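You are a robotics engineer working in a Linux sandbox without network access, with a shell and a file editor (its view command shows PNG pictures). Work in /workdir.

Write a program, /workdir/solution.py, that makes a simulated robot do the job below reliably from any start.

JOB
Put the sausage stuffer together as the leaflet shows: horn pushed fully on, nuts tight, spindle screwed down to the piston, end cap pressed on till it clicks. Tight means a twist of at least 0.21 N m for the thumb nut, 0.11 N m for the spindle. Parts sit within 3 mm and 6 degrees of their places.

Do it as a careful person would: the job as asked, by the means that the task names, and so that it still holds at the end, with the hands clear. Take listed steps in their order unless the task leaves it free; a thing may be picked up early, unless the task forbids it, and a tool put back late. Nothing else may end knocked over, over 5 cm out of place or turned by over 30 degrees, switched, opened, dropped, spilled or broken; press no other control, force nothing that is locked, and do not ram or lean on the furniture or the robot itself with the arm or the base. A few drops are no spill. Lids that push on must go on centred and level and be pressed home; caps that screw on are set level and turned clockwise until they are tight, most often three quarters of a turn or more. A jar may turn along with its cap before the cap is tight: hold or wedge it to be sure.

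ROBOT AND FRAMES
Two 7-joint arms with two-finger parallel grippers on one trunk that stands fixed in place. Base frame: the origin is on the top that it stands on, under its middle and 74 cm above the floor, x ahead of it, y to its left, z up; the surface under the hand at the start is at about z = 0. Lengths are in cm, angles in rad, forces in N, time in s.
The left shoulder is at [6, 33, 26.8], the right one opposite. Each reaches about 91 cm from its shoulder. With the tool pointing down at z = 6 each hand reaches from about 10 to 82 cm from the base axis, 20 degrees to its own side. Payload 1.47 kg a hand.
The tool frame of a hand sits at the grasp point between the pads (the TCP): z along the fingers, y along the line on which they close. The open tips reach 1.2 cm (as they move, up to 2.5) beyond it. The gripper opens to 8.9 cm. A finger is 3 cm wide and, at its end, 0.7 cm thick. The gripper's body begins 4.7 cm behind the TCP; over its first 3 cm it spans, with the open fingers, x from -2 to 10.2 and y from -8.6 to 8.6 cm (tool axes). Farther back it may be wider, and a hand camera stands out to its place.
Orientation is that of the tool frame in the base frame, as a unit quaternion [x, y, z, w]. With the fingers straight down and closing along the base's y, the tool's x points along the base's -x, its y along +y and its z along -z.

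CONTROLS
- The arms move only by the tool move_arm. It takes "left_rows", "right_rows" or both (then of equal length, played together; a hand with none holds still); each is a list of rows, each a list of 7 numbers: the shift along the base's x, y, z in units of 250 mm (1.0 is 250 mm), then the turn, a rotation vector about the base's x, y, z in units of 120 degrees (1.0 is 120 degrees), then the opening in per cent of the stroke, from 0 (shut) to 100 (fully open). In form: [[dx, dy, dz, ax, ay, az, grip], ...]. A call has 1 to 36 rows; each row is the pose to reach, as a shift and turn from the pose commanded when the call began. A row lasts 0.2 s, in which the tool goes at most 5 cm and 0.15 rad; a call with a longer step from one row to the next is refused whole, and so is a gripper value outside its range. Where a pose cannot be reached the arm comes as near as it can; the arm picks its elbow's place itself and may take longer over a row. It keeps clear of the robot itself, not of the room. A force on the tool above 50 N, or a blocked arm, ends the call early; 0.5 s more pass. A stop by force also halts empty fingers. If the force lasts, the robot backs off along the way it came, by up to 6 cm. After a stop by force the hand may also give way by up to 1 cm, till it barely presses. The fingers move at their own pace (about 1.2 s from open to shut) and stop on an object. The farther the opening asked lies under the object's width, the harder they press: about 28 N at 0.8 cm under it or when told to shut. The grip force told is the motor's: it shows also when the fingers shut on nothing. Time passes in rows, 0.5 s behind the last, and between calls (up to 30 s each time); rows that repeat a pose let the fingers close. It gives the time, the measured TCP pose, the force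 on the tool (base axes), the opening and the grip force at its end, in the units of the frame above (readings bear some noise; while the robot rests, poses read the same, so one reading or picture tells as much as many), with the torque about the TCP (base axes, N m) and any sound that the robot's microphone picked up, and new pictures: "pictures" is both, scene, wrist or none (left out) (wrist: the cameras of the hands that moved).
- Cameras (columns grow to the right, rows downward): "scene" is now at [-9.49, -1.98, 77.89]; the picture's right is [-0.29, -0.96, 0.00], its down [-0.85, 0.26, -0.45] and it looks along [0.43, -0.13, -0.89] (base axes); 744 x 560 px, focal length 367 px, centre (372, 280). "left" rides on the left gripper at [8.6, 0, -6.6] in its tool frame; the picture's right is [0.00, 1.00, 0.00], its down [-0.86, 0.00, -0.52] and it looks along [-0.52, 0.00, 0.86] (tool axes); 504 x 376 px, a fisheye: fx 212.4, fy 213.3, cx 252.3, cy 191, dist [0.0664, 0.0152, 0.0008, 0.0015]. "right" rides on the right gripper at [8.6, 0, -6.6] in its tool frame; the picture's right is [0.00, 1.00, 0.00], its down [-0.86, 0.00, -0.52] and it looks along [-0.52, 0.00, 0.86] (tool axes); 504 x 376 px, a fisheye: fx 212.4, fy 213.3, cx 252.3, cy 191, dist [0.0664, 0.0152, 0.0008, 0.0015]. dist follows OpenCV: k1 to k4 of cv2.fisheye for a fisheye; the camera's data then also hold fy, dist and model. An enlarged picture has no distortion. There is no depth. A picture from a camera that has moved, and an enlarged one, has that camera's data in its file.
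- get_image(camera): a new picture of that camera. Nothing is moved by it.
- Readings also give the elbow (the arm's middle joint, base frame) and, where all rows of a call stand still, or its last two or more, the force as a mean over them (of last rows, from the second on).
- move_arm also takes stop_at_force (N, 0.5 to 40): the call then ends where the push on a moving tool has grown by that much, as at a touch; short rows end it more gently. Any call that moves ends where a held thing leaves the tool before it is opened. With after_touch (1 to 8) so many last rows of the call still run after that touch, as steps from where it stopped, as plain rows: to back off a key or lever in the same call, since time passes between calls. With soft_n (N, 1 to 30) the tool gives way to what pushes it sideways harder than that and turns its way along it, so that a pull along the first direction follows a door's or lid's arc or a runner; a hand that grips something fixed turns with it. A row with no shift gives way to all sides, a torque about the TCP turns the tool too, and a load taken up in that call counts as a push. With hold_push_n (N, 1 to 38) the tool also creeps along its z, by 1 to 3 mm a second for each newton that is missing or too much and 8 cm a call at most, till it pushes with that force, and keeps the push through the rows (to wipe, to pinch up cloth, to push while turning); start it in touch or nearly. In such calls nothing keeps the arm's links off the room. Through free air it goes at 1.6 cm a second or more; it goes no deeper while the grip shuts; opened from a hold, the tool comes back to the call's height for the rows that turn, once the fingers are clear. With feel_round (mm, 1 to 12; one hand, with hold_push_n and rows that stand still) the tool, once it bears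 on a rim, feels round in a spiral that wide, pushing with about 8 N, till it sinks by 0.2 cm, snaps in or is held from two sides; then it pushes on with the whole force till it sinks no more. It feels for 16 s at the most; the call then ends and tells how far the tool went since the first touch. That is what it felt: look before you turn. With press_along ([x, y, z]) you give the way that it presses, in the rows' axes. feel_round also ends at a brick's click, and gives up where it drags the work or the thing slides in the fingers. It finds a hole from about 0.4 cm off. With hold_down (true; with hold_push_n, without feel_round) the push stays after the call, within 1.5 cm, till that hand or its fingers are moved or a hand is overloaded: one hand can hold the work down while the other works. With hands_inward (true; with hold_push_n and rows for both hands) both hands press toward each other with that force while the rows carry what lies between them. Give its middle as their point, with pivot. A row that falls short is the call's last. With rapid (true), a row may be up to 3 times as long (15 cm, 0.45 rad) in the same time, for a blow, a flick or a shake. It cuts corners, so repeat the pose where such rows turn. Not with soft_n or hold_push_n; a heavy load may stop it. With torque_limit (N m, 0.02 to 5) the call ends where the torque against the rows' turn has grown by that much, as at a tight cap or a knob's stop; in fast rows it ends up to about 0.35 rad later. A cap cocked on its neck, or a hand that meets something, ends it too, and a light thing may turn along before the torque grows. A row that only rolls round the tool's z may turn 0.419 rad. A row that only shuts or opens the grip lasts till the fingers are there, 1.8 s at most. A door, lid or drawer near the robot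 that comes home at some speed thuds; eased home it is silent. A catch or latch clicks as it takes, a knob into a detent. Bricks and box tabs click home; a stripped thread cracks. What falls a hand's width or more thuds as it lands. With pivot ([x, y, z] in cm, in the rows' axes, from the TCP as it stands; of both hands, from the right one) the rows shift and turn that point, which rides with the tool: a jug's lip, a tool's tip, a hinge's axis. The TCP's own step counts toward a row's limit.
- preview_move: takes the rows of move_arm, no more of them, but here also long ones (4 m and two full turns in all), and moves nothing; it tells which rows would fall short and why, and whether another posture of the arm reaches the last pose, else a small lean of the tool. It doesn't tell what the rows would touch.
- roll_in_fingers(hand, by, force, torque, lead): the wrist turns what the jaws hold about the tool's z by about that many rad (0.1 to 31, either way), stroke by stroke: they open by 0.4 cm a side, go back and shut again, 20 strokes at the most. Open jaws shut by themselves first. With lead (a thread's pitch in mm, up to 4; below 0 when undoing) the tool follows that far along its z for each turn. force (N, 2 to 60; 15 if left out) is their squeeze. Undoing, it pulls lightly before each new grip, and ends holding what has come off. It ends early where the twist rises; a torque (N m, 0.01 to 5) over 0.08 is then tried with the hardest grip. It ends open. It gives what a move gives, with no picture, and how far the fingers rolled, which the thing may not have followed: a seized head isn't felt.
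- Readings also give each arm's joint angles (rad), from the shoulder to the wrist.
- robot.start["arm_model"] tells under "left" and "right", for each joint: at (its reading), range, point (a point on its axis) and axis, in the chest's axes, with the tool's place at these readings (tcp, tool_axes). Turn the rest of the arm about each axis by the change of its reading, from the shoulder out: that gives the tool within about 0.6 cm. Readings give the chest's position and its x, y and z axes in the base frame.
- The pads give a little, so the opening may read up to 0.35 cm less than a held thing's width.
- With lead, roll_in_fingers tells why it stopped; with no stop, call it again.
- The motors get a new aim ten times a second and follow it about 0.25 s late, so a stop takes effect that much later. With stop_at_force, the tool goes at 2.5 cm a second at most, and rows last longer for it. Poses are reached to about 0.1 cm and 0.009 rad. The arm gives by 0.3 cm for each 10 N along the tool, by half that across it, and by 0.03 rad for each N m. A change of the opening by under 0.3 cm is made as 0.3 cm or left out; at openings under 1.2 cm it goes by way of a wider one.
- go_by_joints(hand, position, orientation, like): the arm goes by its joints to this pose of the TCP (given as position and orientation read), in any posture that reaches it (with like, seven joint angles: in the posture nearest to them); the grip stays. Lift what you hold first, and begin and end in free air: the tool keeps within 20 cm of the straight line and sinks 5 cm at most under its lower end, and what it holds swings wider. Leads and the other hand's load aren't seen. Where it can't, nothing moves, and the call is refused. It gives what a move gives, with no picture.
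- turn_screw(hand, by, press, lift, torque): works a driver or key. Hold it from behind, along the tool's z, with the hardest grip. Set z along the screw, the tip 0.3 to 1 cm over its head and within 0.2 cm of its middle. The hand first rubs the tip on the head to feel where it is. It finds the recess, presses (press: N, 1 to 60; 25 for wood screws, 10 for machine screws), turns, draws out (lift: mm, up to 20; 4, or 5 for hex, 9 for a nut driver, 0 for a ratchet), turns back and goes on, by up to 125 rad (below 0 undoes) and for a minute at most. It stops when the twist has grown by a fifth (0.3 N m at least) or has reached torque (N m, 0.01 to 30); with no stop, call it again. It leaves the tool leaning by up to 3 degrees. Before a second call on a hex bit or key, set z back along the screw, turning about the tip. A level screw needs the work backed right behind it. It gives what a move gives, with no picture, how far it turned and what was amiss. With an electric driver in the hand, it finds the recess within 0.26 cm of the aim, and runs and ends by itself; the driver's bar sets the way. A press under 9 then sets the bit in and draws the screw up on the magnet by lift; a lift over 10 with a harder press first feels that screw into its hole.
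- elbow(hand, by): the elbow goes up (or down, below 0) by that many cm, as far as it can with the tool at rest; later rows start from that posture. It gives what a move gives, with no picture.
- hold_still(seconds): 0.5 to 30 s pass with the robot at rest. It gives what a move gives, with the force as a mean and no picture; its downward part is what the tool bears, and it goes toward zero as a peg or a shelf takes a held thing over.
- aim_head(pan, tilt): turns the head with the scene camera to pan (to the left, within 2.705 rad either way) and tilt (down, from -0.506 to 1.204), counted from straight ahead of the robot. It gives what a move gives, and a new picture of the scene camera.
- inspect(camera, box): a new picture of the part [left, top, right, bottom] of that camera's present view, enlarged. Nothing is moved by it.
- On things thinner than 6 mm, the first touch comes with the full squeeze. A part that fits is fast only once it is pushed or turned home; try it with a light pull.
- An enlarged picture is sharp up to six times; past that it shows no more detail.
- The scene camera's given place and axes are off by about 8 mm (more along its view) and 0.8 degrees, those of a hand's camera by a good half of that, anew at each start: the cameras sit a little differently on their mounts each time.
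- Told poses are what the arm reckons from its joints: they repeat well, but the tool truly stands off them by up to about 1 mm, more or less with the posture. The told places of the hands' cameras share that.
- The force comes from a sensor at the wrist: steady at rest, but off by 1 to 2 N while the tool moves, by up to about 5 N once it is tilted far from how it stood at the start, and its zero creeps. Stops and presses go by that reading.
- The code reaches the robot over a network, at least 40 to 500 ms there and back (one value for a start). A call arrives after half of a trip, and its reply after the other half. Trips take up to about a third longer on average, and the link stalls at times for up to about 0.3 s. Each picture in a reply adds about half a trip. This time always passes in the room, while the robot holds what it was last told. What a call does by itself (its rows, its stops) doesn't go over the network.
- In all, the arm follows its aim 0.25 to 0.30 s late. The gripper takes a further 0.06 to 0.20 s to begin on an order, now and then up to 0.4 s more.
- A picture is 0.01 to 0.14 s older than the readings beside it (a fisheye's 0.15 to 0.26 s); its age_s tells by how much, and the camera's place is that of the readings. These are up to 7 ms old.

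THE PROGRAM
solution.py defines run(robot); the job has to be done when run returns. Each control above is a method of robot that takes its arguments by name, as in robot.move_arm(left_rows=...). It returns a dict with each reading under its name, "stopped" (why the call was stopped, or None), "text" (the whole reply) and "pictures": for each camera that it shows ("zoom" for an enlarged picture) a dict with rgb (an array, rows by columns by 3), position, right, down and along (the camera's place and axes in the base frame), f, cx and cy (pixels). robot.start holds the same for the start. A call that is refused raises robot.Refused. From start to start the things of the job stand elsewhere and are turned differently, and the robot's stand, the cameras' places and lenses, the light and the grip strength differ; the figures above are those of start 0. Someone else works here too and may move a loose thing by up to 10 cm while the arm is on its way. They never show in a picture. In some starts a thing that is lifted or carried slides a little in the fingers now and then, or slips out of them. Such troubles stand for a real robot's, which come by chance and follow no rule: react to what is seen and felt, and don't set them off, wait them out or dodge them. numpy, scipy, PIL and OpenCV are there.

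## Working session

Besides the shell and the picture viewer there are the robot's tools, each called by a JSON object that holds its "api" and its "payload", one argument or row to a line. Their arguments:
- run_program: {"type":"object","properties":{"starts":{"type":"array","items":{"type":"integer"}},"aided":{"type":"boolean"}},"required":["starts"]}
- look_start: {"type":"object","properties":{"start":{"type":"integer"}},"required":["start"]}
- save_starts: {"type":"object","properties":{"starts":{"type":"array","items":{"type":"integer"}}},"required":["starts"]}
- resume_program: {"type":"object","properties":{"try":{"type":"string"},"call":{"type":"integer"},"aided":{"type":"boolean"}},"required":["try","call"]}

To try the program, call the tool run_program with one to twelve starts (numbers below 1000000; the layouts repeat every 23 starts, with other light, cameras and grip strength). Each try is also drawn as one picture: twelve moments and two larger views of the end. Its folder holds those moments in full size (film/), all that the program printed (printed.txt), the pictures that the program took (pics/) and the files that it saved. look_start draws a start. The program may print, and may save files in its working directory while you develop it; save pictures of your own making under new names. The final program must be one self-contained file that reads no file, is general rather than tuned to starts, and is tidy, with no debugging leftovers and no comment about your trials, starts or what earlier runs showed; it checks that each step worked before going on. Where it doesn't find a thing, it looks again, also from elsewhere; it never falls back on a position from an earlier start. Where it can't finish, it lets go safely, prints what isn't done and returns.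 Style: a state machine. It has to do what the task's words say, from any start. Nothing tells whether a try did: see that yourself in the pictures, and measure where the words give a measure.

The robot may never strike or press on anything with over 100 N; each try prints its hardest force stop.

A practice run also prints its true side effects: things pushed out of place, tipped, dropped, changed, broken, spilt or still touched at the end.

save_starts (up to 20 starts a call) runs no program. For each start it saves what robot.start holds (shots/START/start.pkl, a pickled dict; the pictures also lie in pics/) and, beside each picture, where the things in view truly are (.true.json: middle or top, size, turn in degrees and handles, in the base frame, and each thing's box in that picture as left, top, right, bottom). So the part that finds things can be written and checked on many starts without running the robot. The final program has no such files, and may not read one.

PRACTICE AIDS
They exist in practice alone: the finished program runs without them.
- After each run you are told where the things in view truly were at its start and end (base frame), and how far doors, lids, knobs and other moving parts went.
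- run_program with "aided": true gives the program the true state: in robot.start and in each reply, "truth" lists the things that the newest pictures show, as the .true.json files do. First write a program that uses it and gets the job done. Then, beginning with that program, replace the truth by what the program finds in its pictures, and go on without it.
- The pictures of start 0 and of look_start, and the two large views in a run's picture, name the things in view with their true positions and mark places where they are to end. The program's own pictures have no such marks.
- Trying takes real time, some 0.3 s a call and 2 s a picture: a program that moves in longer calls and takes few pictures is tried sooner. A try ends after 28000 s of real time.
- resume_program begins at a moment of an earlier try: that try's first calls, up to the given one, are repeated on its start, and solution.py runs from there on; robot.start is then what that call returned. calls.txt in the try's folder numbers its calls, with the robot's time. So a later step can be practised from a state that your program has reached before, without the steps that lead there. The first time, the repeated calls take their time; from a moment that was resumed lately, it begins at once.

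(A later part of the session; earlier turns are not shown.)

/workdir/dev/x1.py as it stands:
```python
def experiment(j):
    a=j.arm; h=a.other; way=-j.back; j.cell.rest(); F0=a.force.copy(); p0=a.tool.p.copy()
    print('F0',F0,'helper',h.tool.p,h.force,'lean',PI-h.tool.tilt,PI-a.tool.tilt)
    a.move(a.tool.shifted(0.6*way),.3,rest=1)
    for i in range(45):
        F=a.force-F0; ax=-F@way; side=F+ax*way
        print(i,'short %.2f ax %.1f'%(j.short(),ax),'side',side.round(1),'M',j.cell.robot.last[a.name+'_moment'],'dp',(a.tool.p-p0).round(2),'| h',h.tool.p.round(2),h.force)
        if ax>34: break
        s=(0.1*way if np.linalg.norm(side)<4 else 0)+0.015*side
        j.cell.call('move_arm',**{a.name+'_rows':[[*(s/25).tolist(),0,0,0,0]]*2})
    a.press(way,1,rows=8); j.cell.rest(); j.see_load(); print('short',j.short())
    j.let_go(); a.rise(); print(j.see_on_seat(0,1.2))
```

```bash
cd /workdir; sed -n 331,640p src/g_job.py; cat dev/wrap.py dev/build.py dev/mockall.sh
```

```text
            self.cell.rest()
            found, support = self.see(BASE, [base @ Pose.flat(0, 0, 0, yaw) for yaw in turns], ["base"],
                                      (1, 1, 0.5, 0.01, 0.01, 0.05), 3.5)
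            if support < SEEN:
                self.scene.forget("base")
                raise Trouble("the base isn't where it was")
            base, turns = Pose.flat(*base.p, found.yaw), (0,)
            places.append(found.p)
            pictures.append(arm.look(found @ BASE.outline(50 * UP)[0]))
        shifts = np.concatenate([np.c_[LEVEL.T, -picture.told.R] for picture in pictures])
        rough = np.linalg.lstsq(shifts, np.concatenate(places), rcond=None)[0]
        base, mount = Pose.flat(*rough[:2], 0, base.yaw), np.r_[rough[2:], 0, 0, 0]

        def unpack(x):
            return base.nudged(x[:6]), [picture.told.nudged(mount + x[6:]) for picture in pictures]

        x, support = adjust(BASE, pictures, unpack, (1, 1, 0, 0.003, 0.003, 0.05, 0.7, 0.7, 0.7, 0.007, 0.007, 0.007),
                            (12, 8, 5, 3, 2.5, 2.5), self.scene.solids("base"))
        if support < SEEN + 0.15:
            raise Trouble(f"the {arm.name} camera's views of the base don't agree")
        arm.mount, self.troubles = mount + x[6:], 0
        base = unpack(x)[0]
        self.scene.anchor(Pose.flat(*base.p[:2], 0, base.yaw))
        self.calibrated.append(arm.name)
        return self.calibrate if len(self.calibrated) < 2 else self.survey

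    def approach(self):
        """Chooses hand and grasp, goes over the part and measures where it lies."""
        step = self.step
        choice = direct = self.choose(direct=True)
        relay = step.relay + 100 * self.relays
        if direct[0] > relay + 3:
            other = self.choose(direct=False)
            choice = other if other[0] + relay < direct[0] else direct
        if not np.isfinite(choice[0]):
            raise Trouble("neither hand can take it")
        self.direct = choice is direct
        _, self.arm, self.grip, self.grasp, postures = choice
        self.failed.append((self.arm.name, postures[0]))
        self.arm.set_grip(self.grip.gape)
        self.travel(postures)
        self.cell.rest()
        self.see_lying(2.0)
        if not np.isfinite(self.rate_taking(self.arm, self.grip, [self.scene.poses[step.name] @ self.grasp])[0][0]):
            raise Trouble("it lies too badly for this grasp")
        return self.take

    def take(self):
        arm, step = self.arm, self.step
        arm.move(self.scene.poses[step.name] @ self.grasp @ Pose((0, 0, -3.5)), rest=2, stop_at_force=8)
        self.see_lying(0.5)
        self.source = self.scene.poses[step.name]
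        self.grip_at(self.source @ self.grasp)
        self.failed.pop()
        self.scene.lift(step.name)
        arm.move(arm.tool.shifted(CRUISE * UP), 2.0)
        self.check_grip()
        return self.carry

    def grip_at(self, tool):
        arm, step = self.arm, self.step
        reply = arm.move(tool, 1.0, rest=1, stop_at_force=8)
        if np.linalg.norm(arm.tool.p - tool.p) > 0.3:
            raise Trouble(f"the hand doesn't get down to it: {reply['stopped']}")
        arm.set_grip(self.grip.shut)
        self.check_grip()
        held = arm.tool.inverse() @ self.scene.poses[step.name]
        self.hold(held.shifted(-(held @ self.grasp.p) * vec(0, 1, 0)))

    def set_down(self):
        """Lays the part on a free spot, from where it can be taken in a better way."""
        self.relays += 1
        if self.relays > 3:
            raise Trouble("no grasp brings it to its seat")
        self.lay_down()
        return self.approach

    def lay_down(self):
        arm, step = self.arm, self.step
        lies = step.shape.resting(turn(step.lies))
        places = [Pose(spot) @ spin for spot in self.scene.free_spots(step.name) for spin in spins(8)]
        tool = self.laying(self.held.inverse())[0] @ self.held.inverse()
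        cost, postures = arm.rate([[(place @ tool).shifted(up * UP) for up in (CRUISE, 1.2)] for place in places],
                                  self.grip.loose, self.obstacles(step.name))
        if not np.isfinite(cost.min()):
            raise Trouble("there is no free spot for it")
        cost += self.rate_lying([place @ lies for place in places]) + 0.02 * np.arange(len(places))
        place = places[cost.argmin()]
        self.travel(postures[cost.argmin()], step.name)
        self.cell.rest()
        self.see_load()
        tool = place @ self.laying(self.held.inverse())[0] @ self.held.inverse()
        arm.move(tool.shifted(2 * UP), stop_at_force=8)
        arm.move(tool.shifted(-0.5 * UP), 0.2, stop_at_force=3)
        self.let_go()
        self.scene.poses[step.name] = place @ lies
        arm.rise()

    def carry(self):
        arm, step = self.arm, self.step
        if not self.direct:
            return self.set_down
        cost, postures, seats = self.rate_putting(arm, [self.held.inverse()])
        if not np.isfinite(cost[0] + (self.rate_bracing(arm, postures[0])[0] if step.braced else 0)):
            return self.set_down
        self.seat = seats[0]
        self.travel(postures[0], step.name)
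        return self.brace if step.braced else self.align

    def brace(self):
        """The other hand holds the barrel down: its closed fingers push from the rim toward the middle of the foot."""
        helper = self.arm.other
        _, postures, tool = self.rate_bracing(self.arm, self.rate_putting(self.arm, [self.held.inverse()])[1][0])
        helper.set_grip(0)
        helper.go(postures[0], self.obstacles(self.step.name))
        self.bracing = True
        helper.move(tool.shifted(0.6 * UP), 1.0, rest=1, stop_at_force=8)
        to_foot = unit(self.scene.poses["barrel"].p - tool @ vec(0, 0, finger_reach(0)))
        if helper.drive(to_foot, 22, 1.6, stay=True) < 22:
            raise Trouble("the other hand doesn't bear on the barrel's rim")
        return self.align

    def align(self):
        """Looks at the part and at its seat from close by, and brings the part just short of its partner."""
        arm, step = self.arm, self.step
        arm.move(self.aim(step.standoff, step.aside), 2.0)
        arm.move(self.viewpoint(), 2.0, rest=2)
        self.see_load()
        if not self.see_seat():
            self.scene.forget("base")
            raise Trouble(f"the {step.partners[0]} isn't where it was")
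        arm.move(self.aim(step.entry + 1.0), 2.0, stop_at_force=8)
        self.engaged, self.cell.heard = True, ""
        arm.settle_at(self.aim(step.entry + 0.4))
        self.check_grip()
        return self.insert

    def insert(self):
        """Slides or pushes the part on, to its seat or to the start of its thread."""
        arm, step = self.arm, self.step
        if not step.braced:
            depth = self.short() - step.travel + 0.3 + 0.03 * step.push
            arm.move(arm.tool.shifted(-depth * self.back), 0.25, rest=1, stop_at_force=step.push, soft_n=1.5)
            self.check_grip()
        if self.short() > step.travel + SEATED / 2:
            arm.drive(-self.back, step.push, self.short() - step.travel + 0.8)
        if self.short() > step.entry - 0.3 and not step.braced:
            arm.move(arm.tool, rest=5, hold_push_n=8, press_along=(-self.back).tolist(), feel_round=3)
        self.cell.rest()
        self.see_load()
        if self.short() > step.travel + SEATED + (0 if step.braced else SEATED + step.play):
            raise Trouble(f"it sticks {self.short() - step.travel:.1f} cm short")
        return self.screw if step.pitch else self.click if step.click else self.release

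    def screw(self):
        arm, step = self.arm, self.step
        axis = arm.tool @ (self.held @ step.grip.tips * vec(1, 0, 1)) if self.held else self.seat.p
        short = (self.scene.poses[step.name].p - self.seat.p) @ self.back
        self.let_go()
        for _ in range(6):
            height = self.seat.p[2] + short + step.grip.tips[2] + finger_reach(step.grip.width)
            arm.settle_at(tool_down((*axis[:2], height), tool_yaw(arm.tool)))
            before = arm.tool.p[2]
            reply = self.cell.call("roll_in_fingers", hand=arm.name, lead=10 * step.pitch, torque=step.torque,
                                   by=min(31.0, 2 * PI * (max(short, 0) + 0.15) / step.pitch))
            arm.grip = arm.opening
            self.cell.rest()
            short = self.see_on_seat(short + arm.tool.p[2] - before, 1.0)
            if short is None:
                raise Trouble("it doesn't show on its thread")
            if "torque" in (reply["stopped"] or ""):
                if short < SEATED:
                    return self.release
                self.cell.call("roll_in_fingers", hand=arm.name, lead=-10 * step.pitch, by=-PI)
                arm.grip = arm.opening
                raise Trouble(f"it binds on its thread, {short:.1f} cm short")
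        raise Trouble(f"it doesn't come tight, {short:.1f} cm short")

    def click(self):
        """Presses the cap home with the closed fingers; it would slide between them."""
        arm, step = self.arm, self.step
        over = tool_down(self.seat @ ((step.entry + CAP_TOP + finger_reach(0)) * UP), tool_yaw(arm.tool))
        self.let_go()
        arm.move(over.shifted(UP))
        arm.set_grip(0)
        arm.settle_at(over.shifted(0.3 * UP))
        arm.move(over.shifted(-step.entry * UP), 0.2, stop_at_force=3)
        arm.drive(-UP, step.click, step.entry)
        arm.move(over.shifted(UP))
        if "snap" not in self.cell.heard and "click" not in self.cell.heard:
            raise Trouble("it doesn't click")
        return self.release

    def release(self):
        """Lets go, draws back and checks that the part sits where it should."""
        step = self.step
        self.let_go()
        self.arm.rise()
        short = self.see_on_seat(0.0, 1.2)
        if short is None or short > SEATED + step.play:
            raise Trouble("it doesn't sit on its seat")
        self.unbrace()
        self.scene.mount(step.name, self.seat @ step.hangs)
        if step.name == "spindle":
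            self.turn_spindle_frame()
        self.todo.pop(0)
        self.troubles, self.relays, self.engaged, self.failed, self.seat = 0, 0, False, [], None
        return self.seek if self.todo else self.finish

    def turn_spindle_frame(self):
        """Lays the spindle's x through the corner of its hexagon that points most nearly along the base's x."""
        place, yaw = self.scene.poses["spindle"].p, self.scene.poses["base"].yaw
        poses = [Pose.flat(*place, yaw + k * PI / 30) for k in (0, -1, 1, -2, 2, -3, 3, -4, 4, 5)]
        found, support = self.see(HEX, poses, ["spindle"], (0.05, 0.05, 0, 0, 0, 0.1), 0.12)
        self.scene.poses["spindle"] = Pose.flat(*place, found.yaw if support > SEEN else yaw)

    def recover(self):
        """Draws back from whatever went wrong, and goes on from where the part now is."""
        if self.arm is None:
            return self.survey
        if self.held and self.holds():
            self.withdraw()
            return self.seek
        if self.held and not self.engaged:
            if np.linalg.norm((self.arm.tool @ self.held).p[:2] - self.source.p[:2]) < 2:
                self.scene.poses[self.step.name] = self.source
            else:
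                self.hold(self.held)
                self.scene.forget(self.step.name)
        self.let_go()
        self.arm.rise()
        if self.engaged:
            return self.regrip
        self.unbrace()
        return self.survey if len(self.calibrated) < 2 else self.seek

    def withdraw(self):
        """Takes the held part off its partner, the way it went on, and up."""
        arm, step = self.arm, self.step
        if self.engaged and step.braced:
            arm.drive(self.back, step.push, step.entry + 0.5 - self.short())
            self.cell.rest()
            self.see_load()
            if self.short() < step.entry:
                self.let_go()
                raise Trouble("it doesn't come off again")
        if self.engaged:
            arm.move(arm.tool.shifted((step.entry + 3 - self.short()) * self.back), 0.3, soft_n=1.5)
        self.engaged = False
        self.unbrace()
        arm.rise()

    def regrip(self):
        """Takes hold again of a part that was let go on its partner but isn't home."""
        arm, step = self.arm, self.step
        short = self.see_on_seat(step.entry / 2, step.entry / 2 + 0.5)
        if short is None:
            self.engaged = False
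            self.scene.forget(step.name)
            raise Trouble(f"it isn't on the {step.partners[0]}")
        if step.pitch and short < step.travel + SEATED:
            return self.screw
        tool = min((self.seat.shifted(short * self.back) @ alike @ self.grasp for alike in step.alike),
                   key=lambda tool: np.linalg.norm(turn_of(tool.R @ arm.tool.R.T)))
        self.seat = (tool @ self.grasp.inverse()).shifted(-short * self.back)
        self.scene.poses[step.name] = tool @ self.grasp.inverse()
        arm.move(tool.shifted(3 * UP))
        self.grip_at(tool)
        return self.insert

    def give_up(self):
        """Lays down what the hand holds, or leaves it on its partner, and draws the hands back."""
        for action in (self.unload, self.let_go, self.arm.rise, self.unbrace) if self.arm else ():
            try:
                action()
            except Trouble as trouble:
                print(trouble)
        return self.finish

    def unload(self):
        if self.held and self.holds() and not self.engaged:
            try:
                self.withdraw()
                self.lay_down()
            except Trouble:
                self.arm.move(self.arm.tool.shifted(-lowest(self.arm.tool, self.arm.in_tool()) * UP), 1.0, stop_at_force=3)

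    def finish(self):
        try:
            if self.arm:
                self.arm.park(self.obstacles())
        except Trouble as trouble:
            print(trouble)
        print("Not done: " + ", ".join(step.name for step in self.todo) if self.todo else "The stuffer is put together.")
        return None


def run(robot):
    Job(robot).run()


# ---- dev wrapper: logging, checkpoints, aided search
class Counted:
    def __init__(s,robot,start,n): s.r=robot; s.start=start; s.n=n; s.Refused=robot.Refused; s.t=0; s.truth={}; s.last=None
    def __getattr__(s,name):
        def f(**k):
            s.n+=1; r=getattr(s.r,name)(**k); s.t=r.get('time',s.t); s.last=r
            if 'truth' in r: s.seen=r['truth']
            if name in('move_arm','roll_in_fingers','go_by_joints'):
                h=k.get('hand') or ('left' if 'left_rows' in k else 'right')
                snd=[l for l in r['text'].split('\n') if l.startswith('heard')]
                if r['stopped'] or snd or len(k)>1 and name!='go_by_joints' or sys._getframe(3).f_code.co_name=='drive':
                    log(f"   #{s.n} {name} {h}",' '.join(f'{a}={np.round(np.array(b,float),2)}' for a,b in k.items() if 'rows' not in a and a!='hand'),'->',(r['stopped'] or '').split(';')[0].replace('stopped in','').replace('the force on the tool changed by as much as was asked','force'),np.round(r[h+'_position'],2),'F',r[h+'_ft_force'],'M',r[h+'_moment'],'open',r[h+'_opening'],r[h+'_grip_force'],*snd)
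            return r
        return f
GRIPS=[g for s in STEPS for g in (s.grip,)+s.spare]
LOG=open('log.txt','w')
def log(*a): print(*a,file=LOG,flush=True)
def enc(v):
    if isinstance(v,Pose): return ('@Pose',v.p,v.R)
    if isinstance(v,Arm): return ('@Arm',v.name)
    if isinstance(v,Step): return ('@Step',v.name)
    if isinstance(v,Grip): return ('@Grip',GRIPS.index(v))
    if isinstance(v,dict): return {k:enc(x) for k,x in v.items()}
    if isinstance(v,list): return [enc(x) for x in v]
    return v
def dec(v,cell):
    if isinstance(v,tuple) and v and isinstance(v[0],str):
        if v[0]=='@Pose': return Pose(v[1],v[2])
        if v[0]=='@Arm': return cell.arms[v[1]]
        if v[0]=='@Grip': return GRIPS[v[1]]
        if v[0]=='@Step': return next(s for s in STEPS if s.name==v[1])
    if isinstance(v,dict): return {k:dec(x,cell) for k,x in v.items()}
    if isinstance(v,list): return [dec(x,cell) for x in v]
    return v
def fields(o,*skip): return enc({k:v for k,v in o.__dict__.items() if k not in skip and not callable(v)})
def picdata(p): return dict(rgb=p.rgb.astype(np.uint8),told=(p.told.p,p.told.R),camera=(p.camera.p,p.camera.R),f=p.f,centre=p.centre)
_look=Arm.look
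def look(s,p): LAST['pic']=_look(s,p); return LAST['pic']
Arm.look=look; LAST={}
def keep(j,shape,Q,skip,who):
    p=LAST.pop('pic',None); n=j.cell.robot.n; name=j.step.name if j.todo else 'end'
    if p is None: return
    im=p.rgb[:,:,::-1].astype(np.uint8).copy()
    for u in p.project(Q@visible_outline(p,shape,Q,j.screens(*skip))[0]): cv2.circle(im,tuple(int(v) for v in np.round(u*16)),16,(0,255,0),-1,cv2.LINE_AA,4)
    cv2.imwrite(f"v{n:04d}_{name.replace(' ','')}_{who}.jpg",im,[1,92])
    pickle.dump(dict(picdata(p),step=name,who=who,pose=(Q.p,Q.R),tool=(j.arm.tool.p,j.arm.tool.R),opening=j.arm.opening,poses=enc(j.scene.poses)),open(f'p{n:04d}.pkl','wb'))
class DevScene(Scene):
    def note(s,pic,kind,before):
        r=s.cell.robot; new=[k for k in before if k not in s.lost]
        log(f"   #{r.n} {kind} found",{k:(*s.poses[k].p.round(1).tolist(),int(np.degrees(s.poses[k].yaw)),int(np.degrees(s.poses[k].tilt))) for k in new},'lost',list(s.lost))
        im=pic.rgb[:,:,::-1].astype(np.uint8).copy()
        for k in new:
            for u in pic.project(s.poses[k]@visible_outline(pic,s.figure(k),s.poses[k])[0]): cv2.circle(im,tuple(int(v) for v in np.round(u*16)),16,(0,255,0),-1,cv2.LINE_AA,4)
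        cv2.imwrite(f"v{r.n:04d}_{kind}.jpg",im,[1,90])
        pickle.dump(dict(picdata(pic),q={h:a.q for h,a in s.cell.arms.items()},table=enc(s.cell.table),scene=fields(s,'cell'),before=before,tools={h:enc(a.tool) for h,a in s.cell.arms.items()}),open(f'{kind[0] if kind=="hunt" else "m"}{r.n:04d}.pkl','wb'))
    def survey(s,pic): b=dict(s.lost); super().survey(pic); s.note(pic,'survey',b)
    def examine(s,pic,scr): b=dict(s.lost); super().examine(pic,scr); s.note(pic,'hunt',b)
class DevJob(Job):
    def see(s,shape,poses,*a,**k):
        Q,sup=super().see(shape,poses,*a,**k); d=poses[0].inverse()@Q; keep(s,shape,Q,a[0],sys._getframe(1).f_code.co_name)
        log(f"   #{s.cell.robot.n} {sys._getframe(1).f_code.co_name} sup {sup:.2f} d",d.p.round(2),np.degrees(turn_of(d.R)).round(1),'at',Q.p.round(2),round(np.degrees(Q.yaw),1)); return Q,sup
    def checkpoint(s,name):
        r=s.cell.robot; log(f"#{r.n} t={r.t:.0f} real={time.time()-T0:.0f} {s.step.name if s.todo else ''} {name} {s.arm.name if s.arm else ''}")
        pickle.dump(dict(state=name,job=fields(s,'cell','scene'),scene=fields(s.scene,'cell'),table=enc(s.cell.table),head=s.cell.head,calls=s.cell.calls,
            arms={h:fields(a,'cell','chain','lens') for h,a in s.cell.arms.items()}),open(f'ck{r.n:04d}.pkl','wb'))
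def traced(name):
    def f(s):
        s.checkpoint(name)
        if STOP and (s.step.name if s.todo else '',name)==STOP: return None
        try: return getattr(Job,name)(s)
        except Trouble as e: log('   TROUBLE',e); raise
    f.__name__=name; setattr(DevJob,name,f)
for _n in STATES: traced(_n)
def run(robot):
    global JOB,T0
    T0=time.time(); state=None
    if RESUME:
        d,n=RESUME; d=glob.glob(f'/workdir/runs/{d}*')[0]; start=pickle.load(open(d+'/start.pkl','rb')); ck=pickle.load(open(f'{d}/ck{n:04d}.pkl','rb'))
    else: start,n=dict(robot.start),0
    pickle.dump(start,open('start.pkl','wb'))
    j=JOB=DevJob(Counted(robot,start,n))
    j.scene=DevScene(j.cell)
    if RESUME:
        c=j.cell; j.__dict__.update(dec(ck['job'],c)); j.scene.__dict__.update(dec(ck['scene'],c)); c.head,c.calls=ck['head'],ck['calls']
        if ck['table']: c.set_table(dec(ck['table'],c))
        for h,a in c.arms.items(): a.__dict__.update(dec(ck['arms'][h],c))
        state=getattr(j,ck['state'])
    if 'experiment' in globals(): return experiment(j)
    try: j.run(state)
    except Exception as e:
        import traceback; log(traceback.format_exc()); print('CRASH',repr(e)[:100])
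    print('calls',j.cell.robot.n,'t',j.cell.robot.t,'real',round(time.time()-T0))
"""python dev/build.py final | dev [aid] [resume=022_start4:123] [stop=cap:align] [x=dev/x1.py]"""
import sys,glob,ast,re
src=''.join(open(f).read() for f in sorted(glob.glob('/workdir/src/*.py')))
a=sys.argv[1:]; o=dict(x.split('=') for x in a if '=' in x)
if a[0]!='final':
    states=re.findall(r'    def (\w+)\(self\)',src.split('# ---- states')[1]); states=[s for s in states if re.search(rf'self\.{s}\b(?!\()',src)]
    r=o.get('resume','').split(':')
    src+=open('/workdir/dev/devlib.py').read()+f"\nAIDED={'aid' in a}; RESUME={(r[0],int(r[1])) if r[0] else None}; STOP={tuple(o['stop'].split(':')) if 'stop' in o else None}; STATES={states}\n"+open('/workdir/dev/wrap.py').read()
    if 'x' in o: src+=open('/workdir/'+o['x']).read()
ast.parse(src); open('/workdir/solution.py','w').write(src); print(len(src.split('\n')),'lines')
#!/bin/bash
# usage: mockall.sh from to
export OMP_NUM_THREADS=1; cd /workdir
timeout 3000 python dev/mock.py $(seq $1 2 $2) > /tmp/m1.txt 2>&1 &
timeout 3000 python dev/mock.py $(seq $(($1+1)) 2 $2) > /tmp/m2.txt 2>&1; wait
cat /tmp/m1.txt /tmp/m2.txt | grep -v "is put together" | sed 's/first :/n1:/; s/second:/n2:/' | cut -c1-200
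```

```bash
cd /workdir; time dev/mockall.sh 0 22; cat dev/mock.py | head -80; cat dev/devlib.py
```

```text
== 0
   hunt piston right px [252. 104.] dist 33.0 hidden [False]
   hunt crank left px [253. 103.] dist 33.0 hidden [False]
   0 dish:l barrel:l horn:l [put cinf] horn:l/0.29 piston:r/0.35 piston:r crossb:r n1:l n2:l spindl:l ring:l crank:r cap:r legs 81 cpu 27
== 2
   hunt piston left px [206. 105.] dist 34.0 hidden [False]
   hunt cap right px [264. 149.] dist 35.0 hidden [False]
   2 dish:r barrel:r horn:r [put cinf] horn:r/0.29 piston:l/0.50 piston:l crossb:l n1:l n2:r spindl:r ring:l crank:l/0.35 crank:l cap:l/0.65(c9) [put c5] cap:r legs 105 cpu 28
== 4
   hunt first nut left px [251. 104.] dist 33.0 hidden [False]
   hunt cap right px [263. 146.] dist 35.0 hidden [False]
   4 dish:l barrel:l horn:l [put cinf] horn:l/0.29 piston:l crossb:r n1:l n2:l spindl:l ring:l crank:l cap:l/0.65 [put c5] cap:r legs 98 cpu 27
== 6
   hunt crossbar right px [253. 103.] dist 33.0 hidden [False]
   hunt crank left px [253. 105.] dist 33.0 hidden [False]
   6 dish:l barrel:l horn:l [put cinf] horn:l/0.29 piston:r crossb:l n1:r n2:r spindl:r ring:l(c3) crank:r cap:l legs 91 cpu 26
== 8
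   hunt rest left px [252. 104.] dist 33.0 hidden [False]
   8 dish:l [put c5] barrel:l horn:r/0.30(c6) [put cinf] horn:l/0.09 [put c4] piston:l crossb:l n1:l n2:l spindl:r ring:l crank:l cap:l legs 88 cpu 22
== 10
   10 dish:l barrel:l horn:r [put cinf] horn:r/0.09 piston:r crossb:r n1:l n2:r spindl:r ring:l crank:l cap:l legs 95 cpu 23
== 12
   hunt piston right px [251. 106.] dist 33.0 hidden [False]
   12 dish:l/0.35 dish:l barrel:l horn:l [put cinf] horn:l/0.29 piston:l/0.20 piston:l crossb:r n1:r n2:r spindl:r ring:r crank:r cap:r legs 80 cpu 30
== 14
   hunt barrel right px [253.  97.] dist 41.0 hidden [False]
   14 dish:r barrel:r/0.35 barrel:r horn:r [put cinf] horn:r/0.29 piston:r crossb:l n1:r n2:r spindl:r ring:r crank:l cap:l legs 86 cpu 26
== 16
   hunt dish left px [252. 103.] dist 33.0 hidden [False]
   hunt cap left px [253. 104.] dist 33.0 hidden [False]
   16 dish:l barrel:l horn:r [put cinf] horn:l/0.09 [put c10] piston:r(c9) crossb:r n1:r n2:l spindl:l ring:l crank:l cap:r legs 88 cpu 23
== 18
   hunt cap left px [211.  77.] dist 33.0 hidden [False]
   18 dish:r barrel:r horn:r/0.50(c13) [put cinf] horn:l/0.29 piston:l crossb:r n1:r n2:r spindl:r ring:r crank:r cap:l/0.65(c7) [put c5] cap:l legs 91 cpu 21
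== 20
   hunt rest left px [252. 104.] dist 33.0 hidden [False]
   hunt dish right px [252. 104.] dist 33.0 hidden [False]
   hunt second nut right px [251.  98.] dist 41.0 hidden [False]
   20 dish:r/0.50 dish:r barrel:r horn:r [put cinf] horn:r/0.29 piston:l crossb:l n1:l n2:r/0.50 [put c6] second:r spindl:r ring:r crank:r/0.35 crank:r cap:l legs 108 cpu 32
== 22
   hunt dish left px [322.  67.] dist 34.0 hidden [False]
   hunt first nut left px [233.  86.] dist 33.0 hidden [False]
   hunt second nut left px [252. 139.] dist 34.0 hidden [False]
   hunt cap left px [247. 103.] dist 33.0 hidden [False]
   hunt ring left px [252. 104.] dist 33.0 hidden [False]
   22 dish:l barrel:l horn:l [put cinf] horn:r/0.29 piston:l crossb:l n1:l/0.65(c5) [put c9] first :l n2:l spindl:l ring:l/0.50 ring:l crank:l/0.65 [put c5] crank:l cap:r legs 101 cpu 29
== 1
   hunt piston right px [246. 132.] dist 42.0 hidden [False]
   hunt first nut right px [262.  48.] dist 41.0 hidden [False]
   1 dish:r barrel:r horn:r [put cinf] horn:l/0.29 piston:l/0.35 piston:l crossb:r n1:l/0.35 first :l n2:r spindl:r ring:r/0.80 [put c5] ring:r crank:r cap:r legs 95 cpu 32
== 3
   hunt piston right px [253. 105.] dist 33.0 hidden [False]
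   3 dish:r [put cinf] dish:l barrel:r horn:r [put cinf] horn:r/0.29 [put c11] piston:r/0.35 piston:r crossb:r(c4) crossb:r n1:r n2:r spindl:r ring:r crank:r cap:r legs 92 cpu 26
== 5
   hunt piston left px [281.  69.] dist 41.0 hidden [False]
   hunt first nut left px [231. 123.] dist 42.0 hidden [False]
   hunt cap left px [252. 109.] dist 33.0 hidden [False]
   hunt rest left px [252. 105.] dist 33.0 hidden [False]
   5 dish:r barrel:l horn:l/0.65 [put cinf] horn:r/0.09 piston:l/0.20 piston:l crossb:l n1:l/0.50 [put c5] first :l n2:l/0.65 [put c8] second:l spindl:r ring:l crank:l cap:l/0.35 cap:l legs 129 cpu 39
== 7
   7 dish:l/0.20 dish:l barrel:l horn:r [put cinf] horn:r/0.29 piston:l crossb:l n1:l n2:l spindl:r ring:r crank:l cap:r legs 94 cpu 27
== 9
   hunt crossbar left px [253. 105.] dist 33.0 hidden [False]
   9 dish:r barrel:r horn:r [put cinf] horn:r/0.29 piston:r crossb:l n1:r n2:r spindl:r ring:r crank:r cap:r legs 77 cpu 23
== 11
   hunt barrel right px [252. 105.] dist 33.0 hidden [False]
   11 dish:r barrel:l(c6) horn:r [put cinf] horn:r/0.29 piston:r crossb:r n1:r(c8) n2:r spindl:r ring:r crank:r cap:r legs 79 cpu 23
== 13
   hunt barrel right px [252.  98.] dist 41.0 hidden [False]
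   hunt dish right px [252. 105.] dist 33.0 hidden [False]
   13 dish:r/0.20 dish:r barrel:r/0.50 [put cinf] barrel:r horn:r [put cinf] horn:r/0.29 piston:r crossb:l n1:r(c5) n2:r spindl:r ring:r crank:r cap:r legs 95 cpu 27
== 15
   hunt dish right px [279. 114.] dist 33.0 hidden [False]
   hunt first nut right px [229.  95.] dist 33.0 hidden [False]
   15 dish:r/0.50(c4) dish:r barrel:r horn:r [put cinf] horn:r/0.09 [put c4] piston:l crossb:r n1:l n2:r spindl:r ring:r crank:r cap:r legs 87 cpu 23
== 17
   hunt piston right px [253.  97.] dist 41.0 hidden [False]
   hunt barrel right px [252. 103.] dist 33.0 hidden [False]
   hunt cap left px [253. 104.] dist 33.0 hidden [False]
   17 dish:r barrel:l(c6) horn:l [put cinf] horn:r/0.29 piston:r/0.50 piston:r crossb:r n1:r n2:r spindl:r ring:r crank:l(c5) crank:l cap:r legs 100 cpu 28
== 19
   hunt crank left px [253.  98.] dist 41.0 hidden [False]
   hunt piston left px [252. 105.] dist 33.0 hidden [False]
   19 dish:l barrel:l horn:l [put cinf] horn:r/0.29 piston:l crossb:l n1:l n2:l spindl:l ring:l crank:l/0.62 [put c4] crank:l cap:l legs 84 cpu 25
== 21
   hunt second nut right px [252. 105.] dist 33.0 hidden [False]
   21 dish:r barrel:r horn:r [put cinf] horn:r/0.29 piston:l crossb:r(c7) n1:r n2:l spindl:l ring:l crank:l cap:l legs 79 cpu 23
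"""Kinematic mock: checks planning on all layouts.  python dev/mock.py [starts]"""
import sys
for f in ('src/a_geometry','src/b_pictures','src/c_parts','src/d_kinematics','src/e_arm','src/f_scene','src/g_job','dev/devlib'): exec(compile(open(f'/workdir/{f}.py').read(),f,'exec'))
sys.path.insert(0,'/workdir/dev'); from truth import layout
class Mock:
    class Refused(Exception): pass
    def __init__(s,n):
        s.start=pickle.load(open(f'/workdir/shots/{n%23}/start.pkl','rb')); s.r=dict(s.start); s.legs=0; s.t=0
        s.ch={h:Chain(s.start['arm_model'][h],np.array(s.start['chest position']),1 if h=='right' else -1) for h in HANDS}
        s.width=None
        for h in HANDS: s.setq(h,np.array(s.r[f'{h}_joint angles']))
    def setq(s,h,q):
        P=s.ch[h].pose(q); s.r[f'{h}_joint angles']=q; s.r[f'{h}_position']=P.p; s.r[f'{h}_orientation']=Rotation.from_matrix(P.R).as_quat()
    def out(s,**k): return {**s.r,'stopped':None,'text':'',**k}
    def go_by_joints(s,hand,position,like,orientation): s.setq(hand,np.array(like)); s.legs+=1; return s.out()
    def hold_still(s,seconds): return s.out()
    def aim_head(s,**k): return s.out()
    def roll_in_fingers(s,hand,**k): return s.out(stopped='torque')
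    def move_arm(s,left_rows=None,right_rows=None,**o):
        h='left' if left_rows else 'right'; rows=np.array(left_rows or right_rows); ch=s.ch[h]; q=s.r[f'{h}_joint angles'].copy(); P=ch.pose(q)
        d=np.diff(np.r_[np.zeros((1,7)),rows],axis=0); assert len(rows)<=36 and np.linalg.norm(d[:,:3],axis=1).max()<=.2001 and np.linalg.norm(d[:,3:6],axis=1).max()<=.15/2.094
        for r in rows:
            p=P.p+25*r[:3]; R=turn(r[3:6]*2*PI/3)@P.R
            for _ in range(6):
                pts,ax,at,has=[a[0] for a in ch.forward(q[None])]
                q+=np.linalg.pinv(np.c_[np.cross(ax,at-pts),ax].T)@np.r_[p-at,turn_of(R@has.T)]
            if ch.slack(q)<0: print('   LIMIT',h,q.round(2))
        s.setq(h,q); g=rows[-1,6]/100*STROKE; s.r[f'{h}_opening']=max(g,s.width()) if g<s.width() else g; s.r[f'{h}_grip_force']=28*(g<s.width())
        return s.out()
class MScene(Scene):
    def clear_view(s):
        if s.cell.table is None: s.cell.set_table(find_table(Picture(s.cell.robot.start['pictures']['scene'])))
        super().clear_view()
    def overview(s): pass
    def survey(s,p):
        if not s.poses: s.poses=dict(s.truth)
        b=s.cell.body(); feet=[a.chain.foot for a in s.cell.arms.values()]
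        s.lost={k:None for k in s.lost if k not in('base','leaflet') and (not s.anchored or min(np.linalg.norm(s.truth[k].p-f) for f in feet)<20)}
        s.doubt=1e-6+sum(s.nearness(s.truth[k].p,3) for k in s.lost)
    def examine(s,p,scr):
        a=s.looker; px=lens_pixels(a.lens,a.camera.inverse()@np.array([s.truth[k].p for k in s.lost])); 
        for k,u in zip(list(s.lost),px):
            if np.linalg.norm(s.truth[k].p-s.target)<12: print('   hunt',k,a.name,'px',u.round(),'dist',np.linalg.norm(a.camera.p-s.truth[k].p).round(),'hidden',hidden(s.truth[k].p[None]+UP,a.camera.p,scr)); del s.lost[k]
        s.doubt=1e-6+sum(s.nearness(s.truth[k].p,3) for k in s.lost)
    def most_doubtful(s): s.target=super().most_doubtful(); return s.target
class MJob(Job):
    def see(s,shape,poses,*a,**k): return poses[0],1.
    def see_on_seat(s,*a): return 0.
    def calibrate(s):
        global adjust
        adjust=lambda *a:(np.zeros(12),1.); Arm.look=lambda a,p:(setattr(s.scene,'looker',a),type('P',(),{'told':a.camera}))[1]
        return super().calibrate()
    def brace(s):
        try: return super().brace()
        except Trouble as e:
            if 'bear' in str(e): return s.align
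            raise
    def insert(s):
        s.arm.move(s.aim(s.step.travel)); s.engaged=True; return s.screw if s.step.pitch else s.release
    def take(s):
        c=s.rate_taking(s.arm,s.grip,[s.scene.poses[s.step.name]@s.grasp])[0][0]; t=s.scene.poses[s.step.name]@s.grasp; lean=tool_lean(t)
        s.log.append(f"{s.step.name[:6]}:{s.arm.name[0]}"+(f"/{lean:.2f}" if lean>.05 else '')+(f"(c{c-6*lean:.0f})" if c-6*lean>3 else ''))
        if len(s.log)>24: print('LOOP',' '.join(s.log)); return None
        return super().take()
    def carry(s):
        c=s.rate_putting(s.arm,[s.held.inverse()])[0][0]
        if c>4: s.log.append(f'[put c{c:.0f}]')
        return super().carry()
if __name__=='__main__':
  for a in sys.argv[1:] or range(23):
    n=int(a); t0=time.time(); r=Mock(n); j=MJob(r); j.scene=MScene(j.cell); j.log=[]; r.width=lambda:j.grip.width
    j.scene.truth=truth_poses(layout(n))
    if n>=23:
        rng=np.random.default_rng(n)
        for k in rng.permutation([k for k in SHAPES if k not in('base','leaflet','horn','spindle')])[:4]:
            for _ in range(50):
                P=j.scene.truth[k].shifted(heading(rng.uniform(0,7))*rng.uniform(4,10)); j.scene.poses=j.scene.truth; pts=P@SHAPES[k].outline(50*UP)[0]
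                T=find_table(Picture(r.start['pictures']['scene'])) if not hasattr(r,'T') else r.T; r.T=T
                if Solids(j.scene.solids(k,*(('horn','spindle') if k=='rest' else ()))+MAST+[drum(6.3,0,30,6,33),drum(6.3,0,30,6,-33)]).distance(pts).min()>2 and (np.abs(T.inverse()@pts)[:,:2]<vec(*TABLE_HALF)-4).all() and pts[:,0].min()>3: j.scene.move(k,P); break
        j.scene.poses={}


# ---- development only
import pickle,time,sys,glob,os
np.set_printoptions(suppress=True,linewidth=170,precision=3)
NM={'stuffer base':'base','stuffer barrel':'barrel','parts rest':'rest','drip dish':'dish','end cap':'cap','spacer ring':'ring','stuffing horn':'horn','thumb nut':'first nut'}
def truth_pose(t):
    P=Pose.flat(*t['centre'][:2],t['foot_top_z'][0],np.radians(t['yaw']))
    return P@Pose({'stuffer barrel':(0,1.7,0),'crank':(-3.1,0,0),'stuffing horn':(0,0,1.27)}.get(t['name'],(0,0,0)))
def truth_poses(truth):
    P={}
    for t in truth:
        k=NM.get(t['name'],t['name'])
        if k=='first nut' and k in P: k='second nut'
        if k in SHAPES and k not in P: P[k]=truth_pose(t)
    return P
real	5m13.942s
user	9m32.721s
sys	0m27.682s
```

```bash
cd /workdir; python dev/build.py dev; rm -rf /tmp/src_035; cp -r src /tmp/src_035; nohup sh -c 'for i in $(seq 1 900); do echo $(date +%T) $(free -m | sed -n 2p) $(ps -eo rss,comm | grep python | awk "{printf \"%d \", \$1/1024}"); sleep 4; done' > /tmp/mem.txt 2>&1 &
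```

```text
2146 lines
```

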